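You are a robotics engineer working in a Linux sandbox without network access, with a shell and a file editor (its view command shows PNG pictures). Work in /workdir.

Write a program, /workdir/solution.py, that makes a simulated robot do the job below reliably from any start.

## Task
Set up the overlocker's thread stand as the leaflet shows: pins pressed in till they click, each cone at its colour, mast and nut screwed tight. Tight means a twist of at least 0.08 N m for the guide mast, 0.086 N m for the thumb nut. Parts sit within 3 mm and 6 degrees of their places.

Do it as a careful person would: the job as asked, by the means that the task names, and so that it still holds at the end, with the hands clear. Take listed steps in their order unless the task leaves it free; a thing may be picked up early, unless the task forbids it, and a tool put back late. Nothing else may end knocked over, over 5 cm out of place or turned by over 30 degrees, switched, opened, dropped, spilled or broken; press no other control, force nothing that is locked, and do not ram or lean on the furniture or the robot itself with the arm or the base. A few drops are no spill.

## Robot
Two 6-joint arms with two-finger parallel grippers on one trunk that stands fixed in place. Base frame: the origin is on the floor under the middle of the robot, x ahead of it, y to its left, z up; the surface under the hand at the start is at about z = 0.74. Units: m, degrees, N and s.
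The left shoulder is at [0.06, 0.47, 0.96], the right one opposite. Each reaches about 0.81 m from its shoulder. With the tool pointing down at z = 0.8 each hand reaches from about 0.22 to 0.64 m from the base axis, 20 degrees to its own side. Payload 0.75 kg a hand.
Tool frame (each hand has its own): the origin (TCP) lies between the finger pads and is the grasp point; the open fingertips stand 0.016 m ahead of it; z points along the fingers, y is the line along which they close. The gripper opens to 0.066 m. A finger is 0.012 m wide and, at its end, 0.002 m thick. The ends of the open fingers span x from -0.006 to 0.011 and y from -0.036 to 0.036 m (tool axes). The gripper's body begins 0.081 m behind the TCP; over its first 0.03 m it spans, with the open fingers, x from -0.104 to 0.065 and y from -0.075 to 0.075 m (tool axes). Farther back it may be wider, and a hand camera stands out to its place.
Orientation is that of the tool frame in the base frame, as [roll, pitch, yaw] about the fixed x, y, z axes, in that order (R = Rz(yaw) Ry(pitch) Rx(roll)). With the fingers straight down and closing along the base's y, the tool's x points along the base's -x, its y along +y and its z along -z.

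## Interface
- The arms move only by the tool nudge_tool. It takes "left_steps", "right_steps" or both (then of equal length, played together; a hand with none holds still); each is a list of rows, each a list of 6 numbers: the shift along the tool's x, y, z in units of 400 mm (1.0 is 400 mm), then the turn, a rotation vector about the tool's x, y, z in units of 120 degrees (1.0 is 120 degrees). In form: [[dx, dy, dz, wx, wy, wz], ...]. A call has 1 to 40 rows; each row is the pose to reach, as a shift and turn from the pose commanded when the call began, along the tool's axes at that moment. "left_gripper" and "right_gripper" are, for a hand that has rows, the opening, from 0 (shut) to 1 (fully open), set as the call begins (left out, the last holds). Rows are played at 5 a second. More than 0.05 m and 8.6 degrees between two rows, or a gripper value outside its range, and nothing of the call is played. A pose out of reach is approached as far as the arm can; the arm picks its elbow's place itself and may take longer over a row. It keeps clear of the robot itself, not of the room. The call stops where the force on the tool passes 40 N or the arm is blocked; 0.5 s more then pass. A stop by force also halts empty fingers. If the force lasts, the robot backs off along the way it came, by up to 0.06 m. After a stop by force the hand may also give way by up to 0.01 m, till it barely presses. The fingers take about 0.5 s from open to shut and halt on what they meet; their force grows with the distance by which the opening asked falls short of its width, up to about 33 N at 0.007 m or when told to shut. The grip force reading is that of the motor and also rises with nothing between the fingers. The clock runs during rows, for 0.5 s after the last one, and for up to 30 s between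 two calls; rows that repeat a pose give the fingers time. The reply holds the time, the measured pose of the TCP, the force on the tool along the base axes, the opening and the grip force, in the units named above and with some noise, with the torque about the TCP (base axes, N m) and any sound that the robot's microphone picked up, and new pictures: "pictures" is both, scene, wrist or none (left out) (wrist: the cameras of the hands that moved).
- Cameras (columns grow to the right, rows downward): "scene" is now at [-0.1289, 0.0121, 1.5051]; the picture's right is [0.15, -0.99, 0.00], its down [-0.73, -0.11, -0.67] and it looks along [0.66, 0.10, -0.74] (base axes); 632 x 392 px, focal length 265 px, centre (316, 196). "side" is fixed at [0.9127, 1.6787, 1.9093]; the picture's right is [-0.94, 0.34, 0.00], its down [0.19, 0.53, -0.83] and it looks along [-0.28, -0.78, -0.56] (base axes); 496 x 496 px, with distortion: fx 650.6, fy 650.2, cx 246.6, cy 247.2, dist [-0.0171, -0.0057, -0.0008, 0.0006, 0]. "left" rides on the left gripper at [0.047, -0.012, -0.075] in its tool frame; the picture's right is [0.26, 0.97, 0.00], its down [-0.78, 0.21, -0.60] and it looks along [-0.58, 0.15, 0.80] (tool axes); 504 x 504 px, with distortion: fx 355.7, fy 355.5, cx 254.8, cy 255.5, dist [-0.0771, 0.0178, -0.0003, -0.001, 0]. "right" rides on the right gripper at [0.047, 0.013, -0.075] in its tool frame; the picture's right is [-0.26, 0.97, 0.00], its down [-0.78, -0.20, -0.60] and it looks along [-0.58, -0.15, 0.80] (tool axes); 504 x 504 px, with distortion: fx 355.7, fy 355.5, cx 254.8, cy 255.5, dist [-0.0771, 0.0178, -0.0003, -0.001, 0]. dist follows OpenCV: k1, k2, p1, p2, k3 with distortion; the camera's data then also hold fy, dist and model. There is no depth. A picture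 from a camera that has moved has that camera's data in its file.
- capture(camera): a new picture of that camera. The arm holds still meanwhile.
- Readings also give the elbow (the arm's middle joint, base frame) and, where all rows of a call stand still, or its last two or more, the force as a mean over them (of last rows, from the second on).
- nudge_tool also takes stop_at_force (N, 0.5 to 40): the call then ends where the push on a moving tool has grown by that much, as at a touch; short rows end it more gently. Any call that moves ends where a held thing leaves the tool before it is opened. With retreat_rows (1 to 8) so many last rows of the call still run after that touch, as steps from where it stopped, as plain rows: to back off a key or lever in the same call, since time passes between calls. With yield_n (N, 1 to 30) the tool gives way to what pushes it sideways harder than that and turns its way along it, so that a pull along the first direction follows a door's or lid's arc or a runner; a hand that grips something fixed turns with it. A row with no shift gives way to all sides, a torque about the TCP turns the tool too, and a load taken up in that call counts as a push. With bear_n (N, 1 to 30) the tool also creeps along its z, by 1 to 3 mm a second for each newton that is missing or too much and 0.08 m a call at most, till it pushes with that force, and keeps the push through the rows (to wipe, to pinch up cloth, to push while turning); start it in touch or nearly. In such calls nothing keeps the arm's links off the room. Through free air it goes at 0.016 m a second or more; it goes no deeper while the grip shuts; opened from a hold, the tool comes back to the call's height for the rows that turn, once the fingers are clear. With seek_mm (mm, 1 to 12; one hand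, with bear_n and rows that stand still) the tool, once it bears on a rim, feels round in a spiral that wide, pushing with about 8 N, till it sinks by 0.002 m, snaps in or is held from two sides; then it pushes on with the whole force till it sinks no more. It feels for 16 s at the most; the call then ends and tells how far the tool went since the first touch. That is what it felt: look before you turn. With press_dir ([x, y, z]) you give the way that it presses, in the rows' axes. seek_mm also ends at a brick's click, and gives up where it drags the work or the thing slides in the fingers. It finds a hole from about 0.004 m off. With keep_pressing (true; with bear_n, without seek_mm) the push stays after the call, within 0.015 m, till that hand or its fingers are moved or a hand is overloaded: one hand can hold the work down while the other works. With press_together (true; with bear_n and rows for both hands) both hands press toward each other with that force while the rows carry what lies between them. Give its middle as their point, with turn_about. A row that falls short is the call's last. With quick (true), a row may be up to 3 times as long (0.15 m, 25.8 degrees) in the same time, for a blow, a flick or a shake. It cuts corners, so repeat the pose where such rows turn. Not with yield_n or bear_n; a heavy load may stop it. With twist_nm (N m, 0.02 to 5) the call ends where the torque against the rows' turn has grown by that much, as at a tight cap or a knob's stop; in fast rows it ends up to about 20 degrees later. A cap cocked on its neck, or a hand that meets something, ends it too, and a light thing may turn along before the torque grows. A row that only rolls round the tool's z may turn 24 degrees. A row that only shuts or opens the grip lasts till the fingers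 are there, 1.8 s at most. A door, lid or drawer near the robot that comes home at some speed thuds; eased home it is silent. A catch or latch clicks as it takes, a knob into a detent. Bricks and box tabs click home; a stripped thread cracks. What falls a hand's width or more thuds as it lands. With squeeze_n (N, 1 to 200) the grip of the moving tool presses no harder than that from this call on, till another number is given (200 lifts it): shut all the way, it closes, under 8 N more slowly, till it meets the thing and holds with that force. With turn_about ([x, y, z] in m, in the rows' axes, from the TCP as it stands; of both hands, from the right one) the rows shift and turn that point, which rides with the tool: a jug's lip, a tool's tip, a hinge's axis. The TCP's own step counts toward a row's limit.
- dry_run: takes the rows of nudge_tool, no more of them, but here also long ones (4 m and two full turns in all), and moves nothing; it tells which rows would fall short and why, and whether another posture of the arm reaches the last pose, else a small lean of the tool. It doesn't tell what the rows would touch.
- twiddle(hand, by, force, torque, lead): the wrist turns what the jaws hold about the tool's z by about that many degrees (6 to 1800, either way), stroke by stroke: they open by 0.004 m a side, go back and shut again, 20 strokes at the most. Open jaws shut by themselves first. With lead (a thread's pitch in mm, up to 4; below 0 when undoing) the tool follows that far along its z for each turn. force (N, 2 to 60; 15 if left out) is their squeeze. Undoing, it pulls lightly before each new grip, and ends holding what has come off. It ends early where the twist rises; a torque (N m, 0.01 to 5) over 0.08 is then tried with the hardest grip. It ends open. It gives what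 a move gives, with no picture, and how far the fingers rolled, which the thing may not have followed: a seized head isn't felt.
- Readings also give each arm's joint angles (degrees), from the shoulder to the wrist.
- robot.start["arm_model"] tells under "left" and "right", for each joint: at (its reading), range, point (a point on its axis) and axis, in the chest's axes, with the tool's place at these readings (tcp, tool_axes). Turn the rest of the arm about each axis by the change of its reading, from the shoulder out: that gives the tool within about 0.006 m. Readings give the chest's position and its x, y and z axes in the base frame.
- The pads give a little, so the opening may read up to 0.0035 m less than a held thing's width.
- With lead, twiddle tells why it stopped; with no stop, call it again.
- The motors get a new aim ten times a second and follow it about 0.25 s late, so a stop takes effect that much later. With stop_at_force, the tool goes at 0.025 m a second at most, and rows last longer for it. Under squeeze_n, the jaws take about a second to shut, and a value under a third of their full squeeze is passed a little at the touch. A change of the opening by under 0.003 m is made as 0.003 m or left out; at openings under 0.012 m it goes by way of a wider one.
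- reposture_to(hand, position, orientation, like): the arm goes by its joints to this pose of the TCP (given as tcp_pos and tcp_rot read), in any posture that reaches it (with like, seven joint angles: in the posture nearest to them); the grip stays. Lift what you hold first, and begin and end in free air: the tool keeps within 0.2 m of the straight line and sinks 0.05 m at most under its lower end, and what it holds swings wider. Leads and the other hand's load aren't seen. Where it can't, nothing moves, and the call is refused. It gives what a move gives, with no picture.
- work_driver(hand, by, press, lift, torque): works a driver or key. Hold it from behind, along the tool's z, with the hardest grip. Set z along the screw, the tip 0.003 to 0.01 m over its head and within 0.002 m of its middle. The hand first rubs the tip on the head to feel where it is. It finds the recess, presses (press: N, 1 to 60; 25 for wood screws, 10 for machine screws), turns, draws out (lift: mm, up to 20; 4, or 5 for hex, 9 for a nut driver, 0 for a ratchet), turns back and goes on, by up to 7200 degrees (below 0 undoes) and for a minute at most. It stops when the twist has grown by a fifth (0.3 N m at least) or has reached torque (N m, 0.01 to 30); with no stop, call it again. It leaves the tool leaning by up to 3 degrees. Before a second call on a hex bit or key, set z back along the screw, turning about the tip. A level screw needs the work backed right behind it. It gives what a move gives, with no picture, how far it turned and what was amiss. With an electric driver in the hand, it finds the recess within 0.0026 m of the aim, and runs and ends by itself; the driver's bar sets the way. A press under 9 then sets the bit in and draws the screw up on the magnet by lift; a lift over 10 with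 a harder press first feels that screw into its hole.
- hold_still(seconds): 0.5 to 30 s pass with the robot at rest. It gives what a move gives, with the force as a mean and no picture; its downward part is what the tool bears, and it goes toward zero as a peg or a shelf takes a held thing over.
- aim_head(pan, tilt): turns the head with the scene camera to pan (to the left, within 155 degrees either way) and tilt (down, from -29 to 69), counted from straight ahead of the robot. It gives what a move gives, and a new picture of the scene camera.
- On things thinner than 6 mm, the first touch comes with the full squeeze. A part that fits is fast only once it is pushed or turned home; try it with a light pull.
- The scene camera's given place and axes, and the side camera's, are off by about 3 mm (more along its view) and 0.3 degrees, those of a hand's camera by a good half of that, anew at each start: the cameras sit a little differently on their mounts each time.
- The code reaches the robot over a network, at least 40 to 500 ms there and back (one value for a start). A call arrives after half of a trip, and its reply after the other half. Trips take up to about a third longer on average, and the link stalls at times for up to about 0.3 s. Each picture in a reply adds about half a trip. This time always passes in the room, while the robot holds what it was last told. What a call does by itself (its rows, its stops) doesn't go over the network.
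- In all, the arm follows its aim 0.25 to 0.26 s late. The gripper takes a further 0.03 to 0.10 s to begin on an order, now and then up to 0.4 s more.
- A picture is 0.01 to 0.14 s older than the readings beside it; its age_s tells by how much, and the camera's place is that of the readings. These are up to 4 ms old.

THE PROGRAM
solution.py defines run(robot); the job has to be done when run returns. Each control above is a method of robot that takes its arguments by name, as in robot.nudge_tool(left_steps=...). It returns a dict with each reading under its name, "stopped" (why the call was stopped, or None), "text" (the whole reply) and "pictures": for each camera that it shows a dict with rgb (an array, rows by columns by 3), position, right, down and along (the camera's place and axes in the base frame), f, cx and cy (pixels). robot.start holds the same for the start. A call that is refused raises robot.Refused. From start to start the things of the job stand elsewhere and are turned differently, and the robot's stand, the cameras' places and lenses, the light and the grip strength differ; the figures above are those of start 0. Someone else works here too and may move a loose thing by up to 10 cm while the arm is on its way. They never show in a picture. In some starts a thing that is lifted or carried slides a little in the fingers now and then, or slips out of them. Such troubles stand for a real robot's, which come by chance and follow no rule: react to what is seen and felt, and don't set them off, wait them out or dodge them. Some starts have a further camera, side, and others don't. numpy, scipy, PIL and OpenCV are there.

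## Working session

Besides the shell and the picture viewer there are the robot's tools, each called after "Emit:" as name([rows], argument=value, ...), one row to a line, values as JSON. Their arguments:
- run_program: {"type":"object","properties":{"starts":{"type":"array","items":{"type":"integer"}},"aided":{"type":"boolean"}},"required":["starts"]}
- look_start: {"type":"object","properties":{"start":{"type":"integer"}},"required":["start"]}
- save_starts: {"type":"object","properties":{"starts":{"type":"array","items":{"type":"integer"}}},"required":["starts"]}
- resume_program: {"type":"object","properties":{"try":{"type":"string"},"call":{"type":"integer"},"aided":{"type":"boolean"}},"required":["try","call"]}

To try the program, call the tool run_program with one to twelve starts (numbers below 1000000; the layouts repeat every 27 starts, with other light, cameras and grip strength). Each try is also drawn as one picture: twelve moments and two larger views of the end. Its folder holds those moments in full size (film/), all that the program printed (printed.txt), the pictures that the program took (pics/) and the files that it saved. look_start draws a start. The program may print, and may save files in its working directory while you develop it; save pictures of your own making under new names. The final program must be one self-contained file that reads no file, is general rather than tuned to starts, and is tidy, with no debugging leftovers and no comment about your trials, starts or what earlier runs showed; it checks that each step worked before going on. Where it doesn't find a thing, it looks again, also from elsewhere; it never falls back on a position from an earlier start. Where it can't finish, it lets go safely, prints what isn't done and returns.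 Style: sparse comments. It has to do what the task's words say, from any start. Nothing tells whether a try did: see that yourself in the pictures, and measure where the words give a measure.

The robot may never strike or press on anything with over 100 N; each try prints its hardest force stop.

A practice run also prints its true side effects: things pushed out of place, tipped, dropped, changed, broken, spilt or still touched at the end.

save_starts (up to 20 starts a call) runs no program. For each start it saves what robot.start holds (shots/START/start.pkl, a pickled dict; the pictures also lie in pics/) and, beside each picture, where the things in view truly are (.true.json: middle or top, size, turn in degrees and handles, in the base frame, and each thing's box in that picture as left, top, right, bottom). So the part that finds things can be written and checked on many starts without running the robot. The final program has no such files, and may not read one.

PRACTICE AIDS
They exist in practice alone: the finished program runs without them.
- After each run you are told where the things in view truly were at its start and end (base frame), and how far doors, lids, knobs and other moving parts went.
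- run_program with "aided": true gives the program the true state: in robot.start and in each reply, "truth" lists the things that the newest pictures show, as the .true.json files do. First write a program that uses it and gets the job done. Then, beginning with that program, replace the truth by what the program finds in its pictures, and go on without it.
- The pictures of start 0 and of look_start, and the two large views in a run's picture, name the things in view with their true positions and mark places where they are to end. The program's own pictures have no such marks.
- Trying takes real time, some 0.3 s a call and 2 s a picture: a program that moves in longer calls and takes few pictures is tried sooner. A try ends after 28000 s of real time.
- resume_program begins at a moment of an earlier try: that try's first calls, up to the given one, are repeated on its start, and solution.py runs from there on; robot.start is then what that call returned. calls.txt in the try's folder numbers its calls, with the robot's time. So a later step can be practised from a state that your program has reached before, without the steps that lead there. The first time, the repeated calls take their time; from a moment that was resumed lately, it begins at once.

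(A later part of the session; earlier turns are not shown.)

```bash
cd /workdir && cat src/e_find.py src/f_plan.py
```

```text
# ---------------------------------------------------------------- finding

X, Y, Z, ROLL, PITCH, YAW = np.eye(6)
ON_TABLE = np.array([0.01, 0.01, 0.001, 0.003, 0.003, 0.1])
RACK_FLOOR, RACK_TOP = 0.006, 0.028


def level_map(views, kind, height):
    """A map's mean over the views on a level above the table, and how many views show each cell."""
    total = count = 0
    for view in views:
        pixels = view.project(GRID + UP * (TABLE + height))
        free = view.sample("free", pixels) * np.minimum(1, 0.6 / norm(GRID + UP * TABLE - view.pose.p)) ** 2
        total, count = total + view.sample(kind, pixels) * free, count + free
    return (total / (count + 0.3)).astype(np.float32), count


def peaks(score, n, apart):
    score, found = score.copy(), []
    for _ in range(n):
        i = np.unravel_index(np.argmax(score), score.shape)
        found.append((score[i], GRID[i]))
        score[norm(GRID - GRID[i]) < apart] = -np.inf
    return found


def match(level, inside, around, reach, yaws=(0,)):
    """How well each cell is the origin of a shape that is set off from its surroundings, and the yaw of that."""
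    cells = np.stack(np.meshgrid(*[np.arange(-int(reach / CELL), int(reach / CELL) + 1) * CELL] * 2, 0, indexing="ij"), -1)[:, :, 0]
    scores = []
    for yaw in yaws:
        x, y, _ = np.moveaxis(cells @ rz(yaw), -1, 0)
        a, b = inside(x, y), around(x, y)
        scores.append(cv2.filter2D(level, -1, (a / a.sum() - b / b.sum()).astype(np.float32), borderType=cv2.BORDER_CONSTANT))
    return np.max(scores, 0), np.array(yaws)[np.argmax(scores, 0)]


def cell_of(point):
    return tuple(np.clip(np.round((np.array(point) - GRID[0, 0])[..., :2] / CELL).astype(int), 0, np.array(GRID.shape[:2]) - 1).T)


def shown(view, points):
    return view.sample("free", view.project(points)) > 0.9


def share_of(views, colour, points):
    """How much of the points has the colour, over the views that show them."""
    seen = [view.sample(colour, view.project(points))[shown(view, points)] for view in views]
    return np.concatenate(seen).sum() / (sum(map(len, seen)) + 1e-6)


def fit_base_freely(view, guess):
    """The base's pose in all six directions, as an uncalibrated camera sees it."""
    spread = np.r_[[0.03] * 3, [0.06] * 3]
    rough = Fit(base_rim, [view], guess, spread, (20, 12, 8))
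    return Fit(base_model, [view], rough.pose, spread, (8, 5, 3, 2.5))


def sight_base(view, guess=None):
    """A good fit of the base in one view, or None."""
    guesses = [guess]
    if guess is None:
        def out(x, y):
            return np.maximum(abs(x) - 0.15, abs(y) - 0.06)
        level = level_map([view], "plastic", BASE_TOP)[0]
        score, yaws = match(level, lambda x, y: out(x, y) < -0.005, lambda x, y: abs(out(x, y) - 0.015) < 0.01, 0.19, np.arange(0, 180, 10) * RAD)
        guesses = [flat(*p[:2], yaws[cell_of(p)]) for s, p in peaks(score, 2, 0.1) if s > 0.25]
    for guess in guesses:
        for pose in guess, guess @ Pose(R=rz(np.pi)):
            if shown(view, pose(BASE_EDGES[:, :3])).mean() > 0.5:
                fit = fit_base_freely(view, pose)
                labels = [share_of([view], c, fit.pose([hole - Y[:3] * 0.038])) for c, hole in zip(COLOURS, HOLES)]
                if fit.count > 110 and fit.share > 0.8 and sum(labels) > 1.5:
                    return fit
    return None


def calibrate(arms, sightings, bases):
    """Fits both arms' errors and the base's places to sightings (view, place, base in the camera, information)."""
    prior = 1 / np.r_[CAL_SPREAD, CAL_SPREAD, [0.05, 0.05, 0.3] * len(bases)] ** 2
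    floor = np.diag(np.r_[[0.0002] * 3, [0.04 * RAD] * 3] ** 2)
    for round_ in range(8):
        state = np.r_[arms[0].cal, arms[1].cal, np.zeros(3 * len(bases))]
        H, g, misses = np.diag(prior), -prior * state, []
        for view, place, relative, info in sightings:
            view.update()
            seen = view.pose @ relative
            Jc = view.arm.camera_jacobian(view.q)
            Jc[:3] += cross(Jc[3:].T, seen.p - view.pose.p).T
            J = np.zeros((6, len(prior)))
            k = 18 * arms.index(view.arm)
            J[:, k:k + 18] = Jc
            J[[0, 1, 5], 36 + 3 * place + np.arange(3)] = -1
            miss = seen.to(bases[place])
            W = np.linalg.inv((0.3 ** 2 * np.linalg.inv(info + np.eye(6)) + floor) * max(1, norm(relative.p) / 0.5) ** 4)
            misses.append(miss @ W @ miss / 6)
            W /= 1 + (misses[-1] / 4 if round_ > 2 else 0)
            H += J.T @ W @ J
            g += J.T @ W @ miss
        d = np.linalg.solve(H, g)
        arms[0].cal, arms[1].cal = arms[0].cal + d[:18], arms[1].cal + d[18:36]
        bases = [b.moved(np.r_[e[:2], 0], UP * e[2]) for b, e in zip(bases, d[36:].reshape(-1, 3))]
    return bases, np.array(misses)


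def locate(part, views, reach, model=None):
    """Fits a part that stands on the table or in the rack, starting from where it was thought to be."""
    views = [view for view in views if shown(view, part.balls()[:, :3]).mean() > 0.25]
    if not views:
        return None
    views = sorted(views, key=lambda view: norm(view.pose.p - part.pose.p))[:5]
    step = max(reach / 12, norm(views[0].pose.p - part.pose.p) / 250)
    spread, pose = ON_TABLE, part.pose
    racked = part.kind in ("pin", "mast")
    model = model or (part.above(RACK_TOP - RACK_FLOOR + 0.002) if racked else part.model)
    pose = search(model, views, pose, lattice((X, reach, step), (Y, reach, step)))[0]
    if racked:
        lean = step / PROFILES[part.kind][-1][0]
        pose = search(model, views, pose, lattice((ROLL + Y * 0.02, 6 * lean, lean), (PITCH - X * 0.02, 6 * lean, lean),
                                                  (X, 2 * step, step), (Y, 2 * step, step)))[0]
        spread = np.array([0.003, 0.003, 0.001, 0.04, 0.04, 0.1])
    if part.kind == "guide":
        pose = search(model, views, pose, lattice((X, 2 * step, step), (Y, 2 * step, step), (Z, 0.014, 0.0035), (YAW, 0.06, 0.02)))[0]
        spread = np.array([0.01, 0.01, 0.01, 0.15, 0.1, 0.1])
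    return Fit(model, views, pose, spread, (6, 4, 2.5) if part.kind == "guide" else (3, 2.5))


def rod_map(views, radius, heights):
    """Where an upright rod's two sides show."""
    total = count = 0
    cells = GRID.astype(np.float32)
    for view in views:
        side = unit(cross(cells - view.pose.p, UP)) * radius
        for height in heights:
            points = cells + UP * (TABLE + height)
            pixels = view.project(points)
            t, wide = unit(view.project(points + UP * 0.002) - pixels), view.project(points + side) - pixels
            across = np.stack([t[..., 1] ** 2 - t[..., 0] ** 2, -2 * t[..., 0] * t[..., 1]], -1)
            weight = view.sample("free", pixels) * np.minimum(1, 0.5 / norm(points - view.pose.p)) ** 2
            total = total + weight * np.minimum(*[(view.sample("grain", pixels + k * wide) * across).sum(-1) for k in (1, -1)])
            count = count + weight
    return total / (count + len(heights))


def candidates(views, kind, colour, n):
    """The likeliest places of a kind of part, as (score, pose)."""
    if kind == "guide":
        def out(x, y):
            return np.minimum(np.maximum(abs(x) - 0.125, abs(y - BAR) - 0.008), np.maximum(abs(x) - 0.008, abs(y + 0.02) - 0.032))
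        score, yaws = match(level_map(views, "plastic", 0.018)[0], lambda x, y: out(x, y) < 0,
                            lambda x, y: abs(out(x, y) - 0.016) < 0.008, 0.17, np.arange(0, 360, 5) * RAD)
        return [(s, flat(*p[:2], yaws[cell_of(p)], TABLE + 0.006)) for s, p in peaks(score, n, 0.04)]
    if kind in ("pin", "mast"):
        score = rod_map(views, 0.004, (0.04, 0.06, 0.08)) if kind == "pin" else rod_map(views, 0.0062, (0.08, 0.13, 0.18))
        return [(s, flat(*p[:2], 0, TABLE + RACK_FLOOR)) for s, p in peaks(score, n, 0.024)]
    height, inner, outer = {"cone": (0.05, 0.022, 0.045), "holder": (0.012, 0.02, 0.04), "nut": (0.012, 0.012, 0.024)}[kind]
    score, _ = match(level_map(views, colour or kind, height)[0], lambda x, y: np.hypot(x, y) < inner,
                     lambda x, y: abs(np.hypot(x, y) - outer) < 0.005, outer + 0.006)
    return [(s, flat(*p[:2])) for s, p in peaks(score, n, 2 * inner)]


# ---------------------------------------------------------------- planning

FINGER_PLANES = np.unique(ConvexHull(FINGER).equations.round(6), axis=0)
BODY_CORNERS = np.array([[box[i, 0], box[j, 1], box[k, 2]] for box in BODY for i, j, k in np.ndindex(2, 2, 2)])
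HAND_BALLS = np.array([(0, y, -0.086, 0.03) for y in np.linspace(-0.06, 0.06, 5)] + [(0.04, 0, -0.083, 0.036)]
                      + [(x, 0, -0.116, 0.036) for x in (-0.09, -0.05)] + [(0, 0, z, 0.042) for z in (-0.13, -0.17, -0.21)])
FINGER_BALLS = np.array([(0.004, 0.002, 0.008, 0.009), (0.002, 0.006, -0.01, 0.016), (0, 0.014, -0.04, 0.03)])


def arm_balls(arm):
    tool, (_, _, elbow, wrist, _, _) = arm.pose(), arm.chain(arm.q)[1]
    fingers = [(FINGER_BALLS + [0, arm.opening / 2, 0, 0]) * [1, side, 1, 1] for side in (1, -1)]
    links = np.vstack([np.linspace(wrist, elbow, 8), np.linspace(elbow, arm.shoulder, 6)])
    return np.vstack([placed(tool, np.vstack([HAND_BALLS, *fingers])), np.c_[links, np.full(len(links), 0.05)]])


def strain(q):
    """The cost of a posture: near full stretch, a straight wrist and the joints' ends, the arm obeys badly."""
    margin = np.minimum(q - JOINT_LOW, JOINT_HIGH - q)[[0, 1, 3, 4, 5]]
    short = np.r_[(62 * RAD - q[2]) / (10 * RAD), (30 * RAD - q[4]) / (8 * RAD), (10 * RAD - margin) / (5 * RAD), q[2] / (8 * RAD) - 17]
    return (np.maximum(short, 0) ** 2).sum() + (q[3] / (60 * RAD)) ** 2 + (q[5] / (200 * RAD)) ** 2


class Space:
    """The room an arm has: balls to keep clear of, and balls that only its fingers may touch."""

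    def __init__(self, arm, balls, touch=np.zeros((0, 4))):
        self.arm, self.balls = arm, np.vstack([balls, touch])
        self.firm = np.arange(len(self.balls)) < len(balls)

    def gap(self, q, opening, load=None):
        """The least distance of the hand, the forearm or a load's balls from the table or anything on it."""
        tool = self.arm.pose(q)
        tips = tool.p[2] + (FINGER[:, ::2] @ tool.R[2, ::2]).min() - abs(tool.R[2, 1]) * (opening / 2 + 0.004)
        gaps = [self.apart(q, opening), tool(BODY_CORNERS)[:, 2].min() - TABLE, 3 * (tips - TABLE)]
        if load is not None:
            load = placed(tool, load[::len(load) // 40 + 1])
            near = self.balls[self.firm & (norm(self.balls[:, :3] - load[:, :3].mean(0)) < 0.18 + self.balls[:, 3])]
            gaps += [(norm(load[:, None, :3] - near[:, :3]) - load[:, 3:] - near[:, 3]).min(initial=1), (load[:, 2] - load[:, 3]).min() - TABLE]
        return min(gaps)

    def apart(self, q, opening):
        """The least distance of the hand or the forearm from the balls; the fingers' counts double."""
        tool, (elbow, wrist) = self.arm.pose(q), self.arm.chain(q)[1][2:4]
        points, radii = self.balls[:, :3], self.balls[:, 3]
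        along = np.clip((points - wrist) @ (elbow - wrist) / FOREARM ** 2, 0, 1)
        gaps = [(norm(points - wrist - along[:, None] * (elbow - wrist)) - radii).min() - 0.042]
        p = (points - tool.p) @ tool.R
        near = norm(p + Z[:3] * 0.08) < 0.23 + radii
        if near.any():
            p, r = p[near], radii[near]
            outside = np.maximum(np.abs(p[:, None] - BODY.mean(1)) - (BODY[:, 1] - BODY[:, 0]) / 2, 0)
            p[:, 1] = np.abs(p[:, 1]) - opening / 2
            finger = (p @ FINGER_PLANES[:, :3].T + FINGER_PLANES[:, 3]).max(1) - r
            gaps += [(norm(outside).min(1) - r).min(), 2 * finger[self.firm[near]].min(initial=1)]
        return min(gaps)

    def cost(self, poses, opening, near=None):
        """How awkward it is to take these poses one after another; infinite if it can't be done."""
        joints = []
        for pose in poses:
            joints.append(near := self.arm.solve(pose, near))
            if near is None:
                return np.inf
        gap = min(self.gap(q, opening) for q in joints)
        return max(map(strain, joints)) + (max(0.025 - gap, 0) / 0.008) ** 2 if gap > 0.004 else np.inf

    def route(self, goal, opening, load=None):
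        """A joint path to the goal pose that keeps clear. With a load the hand keeps its tilt on the way."""
        arm, rng = self.arm, np.random.default_rng(0)
        start, end = arm.pose(), arm.solve(goal)
        if end is None:
            raise Trouble("a place is out of reach")
        ends = [min(0.8 * g, g - 0.002) for g in (self.gap(q, opening, load) for q in (arm.q, end))]

        def through(vias):
            path = [arm.q]
            for pose in [*vias, goal]:
                q = arm.solve(pose)
                leg = None if q is None else arm.sweep(q, path[-1]) if load is None else arm.line(pose, 0.025, path[-1])
                if leg is None:
                    return None
                path += leg
            halves = np.array([q for a, b in zip(path, path[1:]) for q in ((a + b) / 2, b)])
            walked = np.cumsum(np.abs(np.diff(np.vstack([arm.q, halves]), axis=0)) @ [0.4, 0.4, 0.3, 0.15, 0.15, 0.08])
            need = np.minimum(0.03, np.minimum(ends[0] + 0.1 * walked, ends[1] + 0.1 * (walked[-1] - walked)))
            clear = all(self.gap(halves[k], opening, load) >= need[k] for k in rng.permutation(len(halves)))
            return path[1:] if clear else None

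        def aside(pose, size):
            back = unit((arm.shoulder - pose.p) * [1, 1, 0])
            return pose.moved(size * (UP * rng.uniform(0, 1) + back * rng.uniform(-0.2, 0.8) + cross(UP, back) * rng.uniform(-0.5, 0.5)))

        paths = [through([])]
        for k in range(0 if paths[0] else 400):
            size = 0.08 + 0.3 * min(k / 100, 1)
            middle = start.toward(goal, rng.uniform(0.2, 0.8)) if k % 4 == 0 else arm.pose((arm.q + end) / 2)
            if load is not None:
                middle.R = rz(wrap(middle.yaw - start.yaw)) @ start.R
            paths.append(through([aside(middle, size)] if k % 4 == 0 else [aside(start, size), aside(goal, size)] if k % 4 < 3
                                 else [aside(start, size), aside(middle, size), aside(goal, size)]))
            if sum(p is not None for p in paths) >= 3:
                break
        if not any(paths):
            raise Trouble("there is no clear way")
        return min(filter(None, paths), key=len)

    def hidden(self, eye, points, balls):
        """The share of the points that the balls hide from the eye."""
        ways, to = unit(points - eye), balls[:, :3] - eye
        along = ways @ to.T
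        off = (to ** 2).sum(1) - along ** 2
        return ((off < (balls[:, 3] + 0.002) ** 2) & (along > 0) & (along < norm(points - eye)[:, None] - 0.008)).any(1).mean()

    def viewpoint(self, points, distance, opening, screens, other=None, pitch=45 * RAD):
        """A tool pose whose camera sees the points past the screens, if possible across the line from another eye."""
        arm, point, options = self.arm, points.mean(0), []
        for heading in arm.heading(point) + np.arange(-90, 91, 15) * RAD:
            for tilt in np.arange(-15, 46, 10) * RAD:
                for far in (1, 1.3, 1.7):
                    pose = arm.aimed(point, heading, tilt, distance * far)
                    q = arm.solve(pose)
                    if q is not None:
                        sight = unit(point - pose(arm.mount.p))
                        cost = 0.3 * strain(q) + 3 * (far - 1) + ((np.arcsin(-sight[2]) - pitch) / (20 * RAD)) ** 2 + 0.5 * np.abs(q - arm.q).max()
                        options.append((cost + (0 if other is None else 8 * (sight @ unit(point - other)) ** 2), q, pose))
        best = np.inf, None
        for cost, q, pose in sorted(options, key=lambda option: option[0]):
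            if cost < best[0] and self.gap(q, opening) > 0.03:
                cost += 12 * self.hidden(pose(arm.mount.p), points, screens)
                best = min(best, (cost, pose), key=lambda option: option[0])
        return best[1]


# For each kind: height of the grip, width there, opening before, squeeze, best tilt, lift off its place, way down to its seat.
Handling = namedtuple("Handling", "height width opening squeeze tilt lift drop")
HANDLING = {
    "mast": Handling(0.135, 0.0124, 0.036, 200, 45, 0.04, 0.014),
    "pin": Handling(0.074, 0.008, 0.024, 200, 35, 0.04, 0.012),
    "holder": Handling(0.021, 0.038, 0.058, 15, 15, 0.03, 0.078),
    "cone": Handling(0.076, 0.045, 0.066, 14, 25, 0.03, 0.078),
    "guide": Handling(0.006, 0.014, 0.034, 200, 0, 0.04, 0.024),
    "nut": Handling(0.012, 0.03, 0.05, 15, 0, 0.03, 0.012),
}
HEADINGS = np.arange(-180, 180, 12) * RAD
APPROACH = 0.045


def grips(kind):
    """Ways to hold a part, as (cost, tool pose in the part's axes)."""
    how = HANDLING[kind]
    spots = [(UP * how.height, 0.0, 0)]
    if kind == "guide":
        spots = [((0, -0.035, how.height), h * RAD, 0) for h in (90, -90)]
        spots += [((x, BAR, how.height), h * RAD, 2) for x in (-0.021, 0.021) for h in (0, 180)]
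    return [(extra + ((tilt - how.tilt) / 20) ** 2, Pose(point, tool_axes(heading, tilt * RAD)) @ Pose(-PAD))
            for point, heading, extra in spots for tilt in range(-35, 56, 5 if kind == "guide" else 10)]


def best_turn(space, kind, grip, pose, rise):
    """The cheapest tool pose for a grip on a part at the pose, which the hand also rises from."""
    best = np.inf, None
    for heading in (0,) if kind == "guide" else HEADINGS:
        tool = pose @ Pose(R=rz(heading)) @ grip
        poses = [tool, tool.moved(-tool.axis * APPROACH), tool.moved(UP * rise)]
        best = min(best, (space.cost(poses, HANDLING[kind].opening), tool), key=lambda option: option[0])
    return best
```

```bash
cd /workdir && cat src/g_hands.py src/h_room.py src/dev.py build.sh o.sh
```

```text
# ---------------------------------------------------------------- moving

class Hands:
    """Plays motions and keeps the arms' state up to date."""

    def __init__(self, robot):
        self.robot = robot
        self.left, self.right = self.arms = [Arm(name, robot.start) for name in ("left", "right")]
        self.reply = robot.start

    def other(self, arm):
        return self.left if arm is self.right else self.right

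    def take(self, reply):
        self.reply = reply
        for arm in self.arms:
            arm.read(reply)
        return reply

    def play(self, commands, **options):
        """Sends joint commands, a list for each arm. Returns why it stopped early, or None."""
        poses = {arm: arm.rows(c) for arm, c in commands.items()}
        n = max(map(len, poses.values()))
        poses = {arm: p + p[-1:] * (n - len(p)) for arm, p in poses.items()}
        for k in range(0, n, 40):
            steps = {arm.name + "_steps": arm.steps(p[k:k + 40]) for arm, p in poses.items()}
            reply = self.take(self.robot.nudge_tool(**steps, **options))
            for arm, p in poses.items():
                arm.aim = p[k:k + 40][-1]
                if reply["stopped"]:
                    arm.lose_aim()
            if reply["stopped"]:
                return reply["stopped"]
        return None

    def follow(self, paths, learn=True, rest=3, **options):
        """Runs joint paths with sag and friction allowed for."""
        led = {arm: arm.lead(path) for arm, path in paths.items()}
        stopped = self.play({arm: c + c[-1:] * rest for arm, (c, _) in led.items()}, **options)
        if learn and not stopped:
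            for arm, path in paths.items():
                arm.learn(path[-1], led[arm][1])
        return stopped

    def settle(self, arm, goal, within=0.0005, tries=6, point=(0, 0, 0)):
        """Brings a point of the tool to where it is at the goal pose. Returns what is left."""
        for k in range(tries + 1):
            now = arm.pose()
            miss = norm(now(point) - goal(point))
            if k == tries or miss < within and norm(now.to(goal)[3:]) < 0.7 * RAD:
                return miss
            q = arm.solve(goal, arm.q)
            if q is None:
                raise Trouble("a place is out of reach")
            self.follow({arm: [q]})

    def grip(self, arm, width, wait=4, **options):
        poses = [arm.aim] * wait
        self.take(self.robot.nudge_tool(**{arm.name + "_steps": arm.steps(poses),
                                           arm.name + "_gripper": float(np.clip(width / OPEN, 0, 1))}, **options))

    def look(self, arm):
        return View(self.robot.capture(camera=arm.name)["pictures"][arm.name], arm)

    def regain_aim(self, arm, q):
        """Goes to the joint angles by an absolute command, so that the commanded pose is known again."""
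        pose = arm.chain(q)[0]
        self.take(self.robot.reposture_to(hand=arm.name, position=pose.p.tolist(), like=np.insert(q / RAD, 2, 0).tolist(),
                                          orientation=Rotation.from_matrix(pose.R).as_euler("xyz", degrees=True).tolist()))
        arm.aim, arm.unsure = pose, False
        arm.bias[0] = 0


# ---------------------------------------------------------------- knowing the table

SURVEY = np.array([[-19, -40, 115, 2, 86, -101], [-10, -39, 105, 1, 99, -99], [-6, -7, 97, 6, 108, -30],
                   [34, 9, 70, 15, 110, 19], [47, 13, 74, -13, 86, 62], [66, -23, 94, -7, 80, 114]]) * RAD
HOME = np.array([10, -35, 110, 0, 90, 0]) * RAD
KIT = [("mast", None, 1), ("pin", None, 4), ("holder", None, 4), *[("cone", c, 1) for c in COLOURS], ("guide", None, 1), ("nut", None, 1)]
RADIUS = {kind: max(r for _, r in profile) for kind, profile in PROFILES.items()}


def depth_in(mask):
    return cv2.distanceTransform(mask.astype(np.uint8), cv2.DIST_L2, 5) * CELL


def off_base(pose, points):
    """Distance of points from the outline of the base at the pose."""
    return norm(np.maximum(np.abs(pose.inv()(points)[..., :2]) - [0.15, 0.06], 0))


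class Room(Hands):
    """Knows where everything is, and moves the hands among it."""

    def __init__(self, robot):
        super().__init__(robot)
        self.base, self.parts = None, []
        self.fixed, self.clear = np.array([[0, 0, 0, 0.01]]), None
        self.sightings, self.places = [], []
        self.rng = np.random.default_rng(1)

    def loose(self, kind=None, colour=None):
        return [p for p in self.parts if p.seat is None and kind in (None, p.kind) and colour in (None, p.colour)]

    def seated(self, kind):
        return {p.slot: p for p in self.parts if p.seat is not None and p.kind == kind}

    def set_base(self, pose):
        self.base.pose = pose
        for part in self.parts:
            if part.seat is not None:
                part.pose = pose @ part.seat

    def balls(self, *without):
        return np.vstack([self.fixed] + [p.balls() for p in [self.base, *self.parts] if p is not None and p not in without])

    def space(self, arm, touch=(), without=(), alone=False):
        balls = self.balls(arm.held, *touch, *without)
        if not alone:
            balls = np.vstack([balls, arm_balls(self.other(arm))])
        return Space(arm, balls, np.vstack([np.zeros((0, 4))] + [p.balls() for p in touch]))

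    def move(self, arm, goal, opening=None, touch=()):
        """Goes round everything to a tool pose; the other arm makes room if need be."""
        width, q = max(arm.opening, opening or 0), arm.solve(goal)
        load = None if arm.held is None else arm.held.balls(arm.hold)
        if q is not None and Space(arm, arm_balls(self.other(arm))).apart(q, width) < 0.04:
            self.go_home(self.other(arm))
        try:
            path = self.space(arm, touch).route(goal, width, load)
        except Trouble:
            self.go_home(self.other(arm))
            path = self.space(arm, touch).route(goal, width, load)
        options = {} if opening is None else {arm.name + "_gripper": min(opening / OPEN, 1.0)}
        if self.follow({arm: path}, **options):
            raise Trouble("the arm was stopped on its way")

    def go_home(self, arm):
        if arm.held is None and np.abs(arm.q - HOME).max() > 5 * RAD:
            if self.follow({arm: self.space(arm).route(arm.pose(HOME), arm.opening)}):
                raise Trouble("the arm was stopped on its way")

    def line(self, arm, goal, step=0.012, **options):
        path = arm.line(goal, step)
        if path is None:
            raise Trouble("a place is out of reach")
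        return self.follow({arm: path}, **options)

    def look_from(self, postures):
        """Pictures from postures high over the table, each arm on its own side."""
        views = []
        for joints in zip(*postures.values()):
            if self.follow({arm: arm.sweep(q) for arm, q in zip(postures, joints)}):
                raise Trouble("the arm was stopped on its way")
            views += [self.look(arm) for arm in postures]
        return views

    def postures_over(self, arm, point, n):
        """High postures that look at the point, as unlike each other as calibration wants them."""
        options = []
        for _ in range(3000):
            x, y, heading, tilt, distance, roll = self.rng.uniform([-0.03, -0.03, -0.7, -0.2, 0.3, -1.6], [0.03, 0.03, 0.7, 0.95, 0.55, 1.6])
            pose = arm.aimed(point + [x, y, 0.02], arm.heading(point) + heading, tilt, distance, roll)
            q, hand = arm.solve(pose), pose(HAND_BALLS[:, :3])
            if q is not None and strain(q) < 6 and abs(q[5]) < 2.2 and 1.03 < pose.p[2] < 1.16 and hand[:, 2].min() > 1.05 \
                    and min(pose.p[1] * arm.side, (hand[:, 1] * arm.side).min()) > 0.07:
                options.append((q, arm.camera_jacobian(q) / np.repeat([0.0005, 0.0015], 3)[:, None]))
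            if len(options) > 120:
                break
        doubt, chosen = np.diag(CAL_SPREAD ** 2), []
        for _ in range(n if options else 0):
            q, J = max(options, key=lambda option: np.linalg.slogdet(np.eye(6) + option[1] @ doubt @ option[1].T)[1])
            doubt = np.linalg.inv(np.linalg.inv(doubt) + J.T @ J)
            chosen.append(q)
        return sorted(chosen, key=lambda q: abs(q[5] - arm.q[5])) or [HOME] * n

    def rise(self):
        for arm in self.arms:
            self.go_home(arm)
            if arm.held is None and arm.opening < OPEN - 0.002:
                self.grip(arm, OPEN, 1)

    def sight(self, views):
        """Finds the base in views taken since it last moved, and refines the calibration with them."""
        known, guess, place = list(self.sightings), None, len(self.places)
        for _ in range(2):
            fits = [(view, guess and sight_base(view, guess) or sight_base(view)) for view in views]
            fits = [(view, fit) for view, fit in fits if fit]
            if not fits:
                return None
            guess = guess or flat(*fits[0][1].pose.p[:2], fits[0][1].pose.yaw)
            sightings = known + [(view, place, view.pose.inv() @ fit.pose, fit.info) for view, fit in fits]
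            places, misses = calibrate(self.arms, sightings, self.places + [guess])
            guess = places[-1]
            for view in views:
                view.update()
        note("sight", [v.arm.name[0] for v, _ in fits], misses.round(1), guess.p * 1e3, guess.yaw / RAD)  #D
        return sightings, places

    def fix_base(self, views, guess, n):
        """Looks at the base until both hands have seen it often enough."""
        for attempt in range(5):
            point = guess if attempt % 2 == 0 and guess is not None else np.r_[self.rng.uniform([0.35, -0.12], [0.55, 0.12]), TABLE]
            views = views + self.look_from({arm: self.postures_over(arm, point, n) for arm in self.arms})
            found = self.sight(views)
            if found:
                guess = found[1][-1].p
                if all(sum(v.arm is arm and place == len(self.places) for v, place, _, _ in found[0]) >= n for arm in self.arms):
                    self.sightings, self.places = found
                    self.base = self.base or Part("base", Pose())
                    self.set_base(self.places[-1])
                    return views
        raise Trouble("the base is not to be seen")

    def first_look(self):
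        for arm in self.arms:
            self.regain_aim(arm, SURVEY[0])
        views = [self.look(arm) for arm in self.arms] + self.look_from({arm: SURVEY[1:] for arm in self.arms})
        for arm in self.arms:
            arm.wood = np.median(np.vstack([tint_of(table_tones(view)) for view in views if view.arm is arm]), 0)
        found = self.sight(views)
        views = self.fix_base(views, found and found[1][-1].p, 4)
        self.take_stock(views)
        self.map_table(views)

    def look_round(self):
        """Finds everything anew."""
        self.rise()
        views = self.look_from({arm: SURVEY for arm in self.arms})
        self.take_stock(self.fix_base(views, self.base.pose.p, 2))

    def take_stock(self, views):
        self.parts = [p for p in self.parts if p.seat is not None or any(p is arm.held for arm in self.arms)]
        for kind, colour, n in KIT:
            found = []
            for score, pose in candidates(views, kind, colour, n + 4):
                part = Part(kind, pose, colour)
                fit = locate(part, views, 0.008)
                if fit and score + fit.share > (1.4 if kind == "guide" else 0.9):
                    part.pose = fit.pose
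                    found.append((score + fit.share, part))
            for _, part in sorted(found, key=lambda f: -f[0]):
                alike = [p for p in self.parts if p.kind == kind or kind == "pin" and p.kind == "mast"]
                if sum((p.kind, p.colour) == (kind, colour) for p in self.parts) < n \
                        and all(norm((p.pose.p - part.pose.p)[:2]) > 0.025 for p in alike):
                    self.parts.append(part)
        note("stock", [(str(p), (p.pose.p[:2] * 1e3).round().tolist()) for p in self.loose()])  #D

    def map_table(self, views):
        """Works out where the table is clear, and what else stands on it."""
        taken = off_base(self.base.pose, GRID) < 0.014
        for part in self.parts:
            if part.kind in ("holder", "cone", "nut"):
                taken |= norm((GRID - part.pose.p)[..., :2]) < RADIUS[part.kind] + (0.03 if part.kind == "cone" else 0.016)
        table = cv2.medianBlur((taken | (level_map(views, "wood", 0)[0] > 0.2)).astype(np.uint8), 5) > 0
        self.clear = table & (taken | (cv2.blur(level_map(views, "busy", 0.006)[0], (2, 2)) < 0.3))
        beyond = cv2.morphologyEx((~table & (GRID[..., 0] > 0.5) & (abs(GRID[..., 1]) < 0.55)).astype(np.uint8), cv2.MORPH_OPEN, np.ones((9, 9)))
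        depth, cells = depth_in(beyond)[::5, ::8], GRID[::5, ::8]
        near = (depth > 0.008) & (depth < 0.12)
        fixed = [np.c_[cells[near] + (TABLE + 3 * (depth[near, None] - 0.014)) * UP, np.full(near.sum(), 0.022)]]
        for part in self.loose("mast") + self.loose("pin"):
            ring = circle(part.pose.p * [1, 1, 0] + UP * (TABLE + 0.014), 0.022, 8)[:, :3]
            fixed.append(np.c_[ring, np.full(8, 0.014)])
            self.clear &= norm((GRID - part.pose.p)[..., :2]) > 0.03
        self.fixed = np.vstack(fixed)

    def refresh_base(self, view):
        """Checks in one view that the base is where it was."""
        fit = Fit(base_model, [view], self.base.pose, np.array([0.003, 0.003, 0.001, 0.002, 0.002, 0.02]), (8, 4, 2.5))
        return fit if fit.count > 30 and fit.share > 0.5 else None


def dragged(pose, shift, steps=8):
    """The poses that the base passes through when it is pulled by its stud."""
    poses, stud = [], STUD * [1, 1, 0]
    for _ in range(steps):
        arm = pose.R @ stud
        R = rz(cross(arm, shift / steps)[2] / 0.023) @ pose.R
        poses.append(pose := Pose(pose(stud) + shift / steps - R @ stud, R))
    return poses


def remoteness(pose, arms):
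    """By how much the base at this pose is out of easy reach: of the left arm for the pins, of either for screwing."""
    stud, holes = pose(STUD)[:2], pose(HOLES)[:, :2]
    left, right = (arm.shoulder[:2] for arm in arms)
    way = unit(holes - left)
    behind = (unit(holes - stud) * way).sum(1) > 0.7
    over = [min(norm(stud - left), norm(stud - right)) - 0.53, norm(stud - left) - 0.585, (norm(holes - left) + 0.02 * behind).max() - 0.68]
    return np.maximum(over, 0).sum()
import pickle, os, time, traceback
np.set_printoptions(suppress=True, linewidth=200, precision=2)
class Rec:
    def __init__(s, robot):
        s._r = robot; s.start = robot.start; s.Refused = robot.Refused; s.log = []; s.n = 0
        s.log.append(dict(call='start', kw={}, reply=robot.start))
    def __getattr__(s, name):
        f = getattr(s._r, name)
        def g(**kw):
            r = f(**kw); s.n += 1
            s.log.append(dict(call=name, kw=kw, reply=r))
            return r
        return g
    def save(s):
        pickle.dump(s.log, open('log.pkl', 'wb'))
_out = open('out.txt', 'w')
def say(*a): print(*a, file=_out, flush=True)
note = say
def truth_of(reply, name): return [t for t in reply['truth'] if t['name'] == name]
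import sys, types
def _register():
    m = sys.modules.get('sol') or types.ModuleType('sol'); sys.modules['sol'] = m
    for k, v in list(globals().items()):
        if isinstance(v, (type, types.FunctionType)) and v.__module__ in (__name__, 'sol'):
            v.__module__ = 'sol'; setattr(m, k, v)
def dump(obj, name):
    _register(); pickle.dump(obj, open(name, 'wb'))
def load(name):
    _register(); return pickle.load(open(name, 'rb'))
View.__getstate__ = lambda s: dict(s.__dict__, maps={})
Hands.__getstate__ = lambda s: dict(s.__dict__, robot=None)
def tr(robot, *names):
    out = {}
    for cam in ('scene', 'side'):
        try: r = robot.capture(camera=cam)
        except Exception: continue
        for t in r['truth']:
            if not names or t['name'] in names: out[(t['name'], tuple(t['centre']))] = (t['name'], t['centre'], t['yaw'], t['tilt'])
        if len(names) == 1 and out: break
    return list(out.values())
def brief(r, n):
    return f"t={r['clock']} F={r[n+'_contact_force']} M={r[n+'_moment']} op={r[n+'_opening']} gf={r[n+'_grasp_force']} stop={r['stopped']} " + ' | '.join(l for l in r['text'].split('\n') if not l.startswith(('left_', 'right_', 'clock', 'chest', 'head')))
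def run(robot):
    robot = Rec(robot)
    try: main(robot)
    except Exception: say(traceback.format_exc()); print('EXC')
    robot.save()
#!/bin/bash
# no args: final (lines ending in #D stripped); args: dev build with experiment files
cd /workdir
if [ -z "$1" ]; then cat src/[a-z]_*.py | grep -v '#D$' > solution.py; else cat src/[a-z]_*.py src/dev.py "$@" > solution.py; fi
python3 -m py_compile solution.py && rm -rf __pycache__
#!/bin/bash
d=$(ls -d /workdir/runs/* | tail -1); [ -n "$1" ] && d=$(ls -d /workdir/runs/$1* | tail -1)
cat $d/out.txt | sed 's/stop=None//; s/\(left\|right\) : \[[^]]*\]//g; s/ \+/ /g' | cut -c1-${2:-360}
```

```bash
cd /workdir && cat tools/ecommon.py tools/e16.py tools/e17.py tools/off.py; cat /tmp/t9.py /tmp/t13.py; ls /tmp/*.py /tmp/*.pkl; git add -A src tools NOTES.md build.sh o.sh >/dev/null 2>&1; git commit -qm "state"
```

```text
class X:
    def __init__(s, robot, ck):
        s.H, s.base = load('/workdir/runs/' + ck)[:2]; s.H.robot = s.robot = robot
    def go(s, a, g):
        q = a.solve(g)
        if q is None: say('unreach', g.p); return False
        s.H.follow({a: a.sweep(q)}); return True
    def line(s, a, g, step=0.01, **o):
        p = a.line(g, step)
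        if p is None: say('noline', g.p); return
        return s.H.follow({a: p}, **o)
    def st(s, tag, a, *names):
        say(tag, a.pose().p * 1e3, brief(s.H.reply, a.name).replace('joints allow a turn about the tool\'s z of', ''), tr(s.robot, *names) if names else '')
    def haul(s, a, goal, step=0.012, names=(), extra=2):
        start = a.pose(); n = int(norm(goal.p - start.p) / step) + 1; bias = -a.lag(a.q, 0)
        for k in list(range(1, n + 1)) + [n] * extra:
            q = a.solve(start.toward(goal, k / n), a.q)
            stop = s.H.play({a: [q + bias] * 3})
            miss = q - a.q; bias = bias + 0.8 * miss
            s.st(f'  haul miss {(start.toward(goal, k / n).p - a.pose().p) * 1e3} bias {bias / RAD}', a, *names)
            if stop: break
        s.H.play({a: [a.q - a.lag(a.q, 0)] * 2})
def cal_views(arm, base, n, rng):
    C = []
    while len(C) < 150:
        c = base.p + np.r_[rng.uniform(-.03, .03, 2), .02]
        g = arm.aimed(c, arm.heading(c) + rng.uniform(-.7, .7), rng.uniform(-10, 55) * RAD, rng.uniform(.3, .5), rng.uniform(-1.6, 1.6))
        q = arm.solve(g)
        if q is None or g.p[2] < 1.01 or g.p[2] > 1.15 or q[4] < .3 or abs(q[3]) > 1.5 or g.p[1] * arm.side < 0.1: continue
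        C.append((q, arm.camera_jacobian(q) * np.r_[[1 / .0005] * 3, [1 / .0015] * 3][:, None]))
    P = np.diag(CAL_SPREAD ** 2); out = []
    for k in range(n):
        q, J = max(C, key=lambda c: np.linalg.slogdet(np.eye(6) + c[1] @ P @ c[1].T)[1])
        P = np.linalg.inv(np.linalg.inv(P) + J.T @ J); out.append(q)
    return sorted(out, key=lambda q: q[5])
def devcal(H, robot):
    B = truth_of(robot.start, 'stand base')[0]
    base = flat(*B['centre'][:2], B['yaw'] * RAD)
    rng = np.random.default_rng(0)
    for a in H.arms:
        H.regain_aim(a, a.solve(Pose([0.3, 0.35 * a.side, 1.08], tool_axes(0, 0))))
    Q = {a: cal_views(a, base, 5, rng) for a in H.arms}
    S = []
    for k in range(5):
        H.follow({a: a.sweep(Q[a][k]) for a in H.arms})
        for a in H.arms:
            v = H.look(a); f = fit_base_freely(v, base)
            if f.count > 100: S.append((v, 0, v.pose.inv() @ f.pose, f.info))
            say(a.name, f.count, round(f.share, 2), round(f.rms, 2), a.q / RAD)
        if S: (base,), m = calibrate(H.arms, S, [base])
    say(m, base.p * 1e3, base.yaw / RAD)
    for a in H.arms: say(a.cal[:6] / RAD, a.cal[6:9] * 1e3, a.cal[9:12] / RAD, a.cal[12:15] * 1e3, a.cal[15:] / RAD)
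    return base, S
def tt(robot, cam, name):
    r = robot.capture(camera=cam); return [(t['centre'], t['foot_top_z'], t['tilt'], t['yaw']) for t in truth_of(r, name)]
def roll_rows(deg, step=20):
    n = int(abs(deg) / step + .999)
    return [[0, 0, 0, 0, 0, deg * k / n / 120] for k in range(1, n + 1)]
def side(a, p, tilt, dh=0, off=0.0025, roll=0):
    R = tool_axes(a.heading(p) + dh * RAD, tilt * RAD, roll * RAD); return Pose(np.array(p) - R @ [off, 0, 0], R)
def xpick(x, a, G, wide, back=0.05, **o):
    x.go(a, G.moved(-G.axis * back + UP * 0.03)); x.H.grip(a, wide); x.line(a, G.moved(-G.axis * back), 0.02); x.snap('pre', a)
    x.line(a, G); x.H.settle(a, G, 0.0008, 3); x.snap('at', a); x.H.grip(a, 0, 6, **o); x.snap('grip', a); x.st('grip', a)
def snap(x, tag, *arms):
    x.V.append((tag, [x.H.look(a) for a in arms], [(t['name'], t['centre'], t['yaw'], t['tilt']) for t in x.robot.log[-1]['reply']['truth']]))
X.snap = snap; X.V = []
def xinsert(x, a, G, depth, name, cam):
    offs = [(0, 0), (.001, 0), (-.001, 0), (0, .001), (0, -.001), (.0015, .0015), (-.0015, .0015), (-.0015, -.0015), (.0015, -.0015)]
    for o in offs:
        g = G.moved([*o, 0]); x.line(a, g.moved(UP * (depth + .006))); x.H.settle(a, g.moved(UP * (depth + .004)), .0006, 3)
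        if o == (0, 0): x.snap('hover', *x.H.arms)
        x.line(a, g, 0.003, learn=False); x.st(f'try {o} {(a.pose().p - g.p) * 1e3}', a); say('    ', [t for t in tt(x.robot, cam, name) if norm(np.array(t[0][:2]) - g.p[:2]) < .07])
        if a.pose().p[2] < g.p[2] + depth - .004: return True
def ckpt(x, name, off): dump((x.H, x.base), name + '.pkl'); dump(x.V, 'V.pkl'); say('CHECKPOINT', name, x.robot.n + off)
def main(robot):
    x = X(robot, '019_start0/ck.pkl'); H = x.H; a = H.right; B = x.base
    TIP = np.array([0.0085, 0, 0.0155])
    def tool(Bp, back=0.0, up=0.0):
        R = tool_axes(Bp.yaw + 90 * RAD + 10 * RAD, 30 * RAD)
        return Pose(Bp([0.13, -0.06 - back, 0.008 + up]) - R @ [0.004, 0, 0.0155], R)
    x.go(a, tool(B, 0.015, 0.08)); H.grip(a, 0); x.line(a, tool(B, 0.012)); H.settle(a, tool(B, 0.01), 0.001, 3)
    x.st('ready', a, 'stand base')
    cor = Pose(B([-0.06, 0, 0]))
    bias = np.zeros(6)
    for k in list(range(0, 22)):
        Bk = cor @ Pose(R=rz(k * 3 * RAD)) @ cor.inv() @ B
        g = tool(Bk); q = a.solve(g, a.q)
        if q is None: say('unreach'); break
        c, _ = a.lead([q])
        stop = H.play({a: [c[0] + bias + a.give(q, Bk.R[:, 1] * 6)] * 2})
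        bias += 0.5 * (q - a.q)
        say(k, (g.p - a.pose().p) * 1e3, a.force, bias / RAD, stop, (Bk.p * 1e3, Bk.yaw / RAD, tr(robot, 'stand base')) if k % 3 == 0 else '')
        if stop: break
    x.line(a, a.pose().moved(-a.pose().axis * 0.06)); x.st('end', a, 'stand base')
SURVEY = np.array([[47, 13, 74, -13, 86, 62], [66, -23, 94, -7, 80, 114], [34, 9, 70, 15, 110, 19], [-6, -7, 97, 6, 108, -30],
                   [-10, -39, 105, 1, 99, -99], [-19, -40, 115, 2, 86, -101]])[[5, 4, 3, 2, 0, 1]] * RAD
def main(robot):
    H = Hands(robot); V = []; T = {}
    for a in H.arms: H.regain_aim(a, SURVEY[0])
    for k, q in enumerate(SURVEY):
        if k: H.follow({a: a.sweep(q) for a in H.arms})
        V += [H.look(a) for a in H.arms]
    for l in robot.log:
        for t in l['reply'].get('truth', []): T[(t['name'], tuple(t['centre']))] = t
    B = [t for t in T.values() if t['name'] == 'stand base'][0]
    base = flat(*B['centre'][:2], B['yaw'] * RAD)
    rng = np.random.default_rng(0)
    Q = {a: cal_views(a, base, 4, rng)[::-1] for a in H.arms}
    for k in range(4):
        H.follow({a: a.sweep(Q[a][k]) for a in H.arms})
        V += [H.look(a) for a in H.arms]
    dump((H.arms, V, list(T.values()), H.reply), 'survey.pkl')
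    say(H.reply['clock'])
    robot.log = []
"""offline: from off import * gives the program's names"""
import glob,os,sys,pickle
sys.path.insert(0,'/workdir/tools')
os.makedirs('/tmp/off',exist_ok=True); _c=os.getcwd(); os.chdir('/tmp/off')
for _f in sorted(glob.glob('/workdir/src/[a-z]_*.py'))+['/workdir/src/dev.py']:
    exec(compile(open(_f).read(),_f,'exec'))
os.chdir(_c); _out=sys.stdout
from mont import mont
from tab import truth
def use(*fs):
    for f in fs: exec(compile(open(f).read(),f,'exec'),globals())
    return globals()
class Replay:
    class Refused(Exception): pass
    def __init__(s,run): s.L=pickle.load(open(f'/workdir/runs/{run}/log.pkl','rb')); s.start=s.L[0]['reply']; s.n=0
    def __getattr__(s,name):
        def g(**kw):
            s.n+=1; assert s.L[s.n]['call']==name,(s.n,name,s.L[s.n]['call']); return s.L[s.n]['reply']
        return g
def grid(v,o,ex,ey,nx,ny,res,major=0.01):
    """rectified view on a plane with a grid; centre at o"""
    gx,gy=np.meshgrid(np.arange(-nx,nx)*res,-np.arange(-ny,ny)*res)
    u=v.project(np.array(o)+gx[...,None]*ex+gy[...,None]*ey).astype(np.float32)
    im=cv2.remap(v.rgb[:,:,::-1],u[...,0],u[...,1],cv2.INTER_CUBIC)
    m=int(round(major/res))
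    im[ny%m::m,::4]=(255,160,0); im[::4,nx%m::m]=(255,160,0); im[ny,::2]=(0,255,0); im[::2,nx]=(0,255,0)
    return im
def overlay(v,model,pose,scale=2,im=None,col=(255,0,255)):
    if im is None: im=cv2.resize(v.rgb[:,:,::-1],None,fx=scale,fy=scale,interpolation=cv2.INTER_CUBIC)
    for kind,e in [model(pose.inv()(v.pose.p))]:
        for u in v.project(pose(e[:,:3])): cv2.circle(im,tuple(np.round((u+.5)*scale-.5).astype(int).tolist()),1,col,-1)
    return im
def gam(im,g=.55): return (255*(im/255.)**g).astype(np.uint8)
def elev(v,p,nx,ny,res,major=.01):
    d=unit(np.r_[(np.array(p)-v.pose.p)[:2],0]); return grid(v,p,cross(d,UP),UP,nx,ny,res,major)
import sys; sys.path.insert(0,'/workdir/tools')
from off import *
import time
NAME={'pin':'spool pin','mast':'guide mast','holder':'cone holder','cone':'overlock cone','nut':'thumb nut','guide':'thread guide'}
for s in map(int,sys.argv[1:]):
    arms,V,T,_=load(f'runs/022_start{s}/survey.pkl'); t0=time.time()
    for a in arms: a.wood=np.median(np.vstack([tint_of(table_tones(v)) for v in V[:12] if v.arm is a]),0)
    F=[(v,sight_base(v)) for v in V[:12]]; F=[(v,f) for v,f in F if f]
    B=[t for t in T if t['name']=='stand base'][0]; b0=flat(*B['centre'][:2],B['yaw']*RAD)
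    base=flat(*F[0][1].pose.p[:2],F[0][1].pose.yaw)
    (base,),m=calibrate(arms,[(v,0,v.pose.inv()@f.pose,f.info) for v,f in F],[base]); n0=''.join(v.arm.name[0] for v,f in F)
    for v in V: v.update()
    for _ in range(2):
        F=[(v,sight_base(v,base) or sight_base(v)) for v in V]; F=[(v,f) for v,f in F if f]
        (base,),m=calibrate(arms,[(v,0,v.pose.inv()@f.pose,f.info) for v,f in F],[base])
        for v in V: v.update()
    print('start',s,n0,len(F),m.max().round(1),b0.to(base)[[0,1]]*1e3,round(time.time()-t0,1))
    dump((arms,V,T,base),f'/tmp/cal{s}.pkl')
    G=Pose(base.p,base.R)@b0.inv()
    for kind,col,n in [('guide',None,1),('mast',None,1),('pin',None,5),('holder',None,4),('nut',None,1)]+[('cone',c,1) for c in COLOURS]:
        t0=time.time(); o=[]
        for sc,p in candidates(V,kind,col,n+2):
            f=locate(Part(kind,p,col),V,.008)
            if f is None: o.append(f'{sc:.2f}/none'); continue
            c=f.pose([0,-.027,0]) if kind=='guide' else f.pose.p
            d=min(norm((G(t['centre'])-c)[:2]) for t in T if t['name']==NAME[kind])
            o.append(f"{sc:.2f}/{f.share:.2f}/{'%.0f'%(d*1e3) if d<.015 else 'X'}")
        print('  ',col or kind,*o,end=';')
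    print()
import sys; sys.path.insert(0,'/workdir/tools')
from off import *
import off; off.note=lambda *a:None
ims=[]
for s in (0,1,2,3,8,9,10,11,13,15,19,20):
    arms,V,T,base=load(f'/tmp/cal{s}.pkl')
    class R_: start=pickle.load(open(f'shots/{s}/start.pkl','rb'))
    r=Room(R_); r.arms=arms; r.left,r.right=arms; r.base=Part('base',base)
    for a in arms: a.hold=None; a.q=HOME
    r.take_stock(V[:12]); n12=len(r.parts); r.take_stock(V); r.map_table(V); print(s,n12,len(r.parts),len(r.fixed))
    dump(r,f'/tmp/room{s}.pkl')
    im=np.dstack([r.clear*200]*3).astype(np.uint8)
    for b in r.balls(): cv2.circle(im,tuple(int(c) for c in cell_of(b[:3])[::-1]),0,(0,0,255),-1)
    ims.append(im[::-1,::-1])
mont(ims,4,'v/a.png',1.4)
/tmp/cal0.pkl
/tmp/cal1.pkl
/tmp/cal10.pkl
/tmp/cal11.pkl
/tmp/cal13.pkl
/tmp/cal15.pkl
/tmp/cal19.pkl
/tmp/cal2.pkl
/tmp/cal20.pkl
/tmp/cal3.pkl
/tmp/cal8.pkl
/tmp/cal9.pkl
/tmp/f.py
/tmp/room0.pkl
/tmp/room1.pkl
/tmp/room10.pkl
/tmp/room11.pkl
/tmp/room13.pkl
/tmp/room15.pkl
/tmp/room19.pkl
/tmp/room2.pkl
/tmp/room20.pkl
/tmp/room3.pkl
/tmp/room8.pkl
/tmp/room9.pkl
/tmp/t1.py
/tmp/t10.py
/tmp/t11.py
/tmp/t12.py
/tmp/t13.py
/tmp/t2.py
/tmp/t3.py
/tmp/t4.py
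/tmp/t5.py
/tmp/t6.py
/tmp/t7.py
/tmp/t8.py
/tmp/t9.py
bash: git: command not found
```

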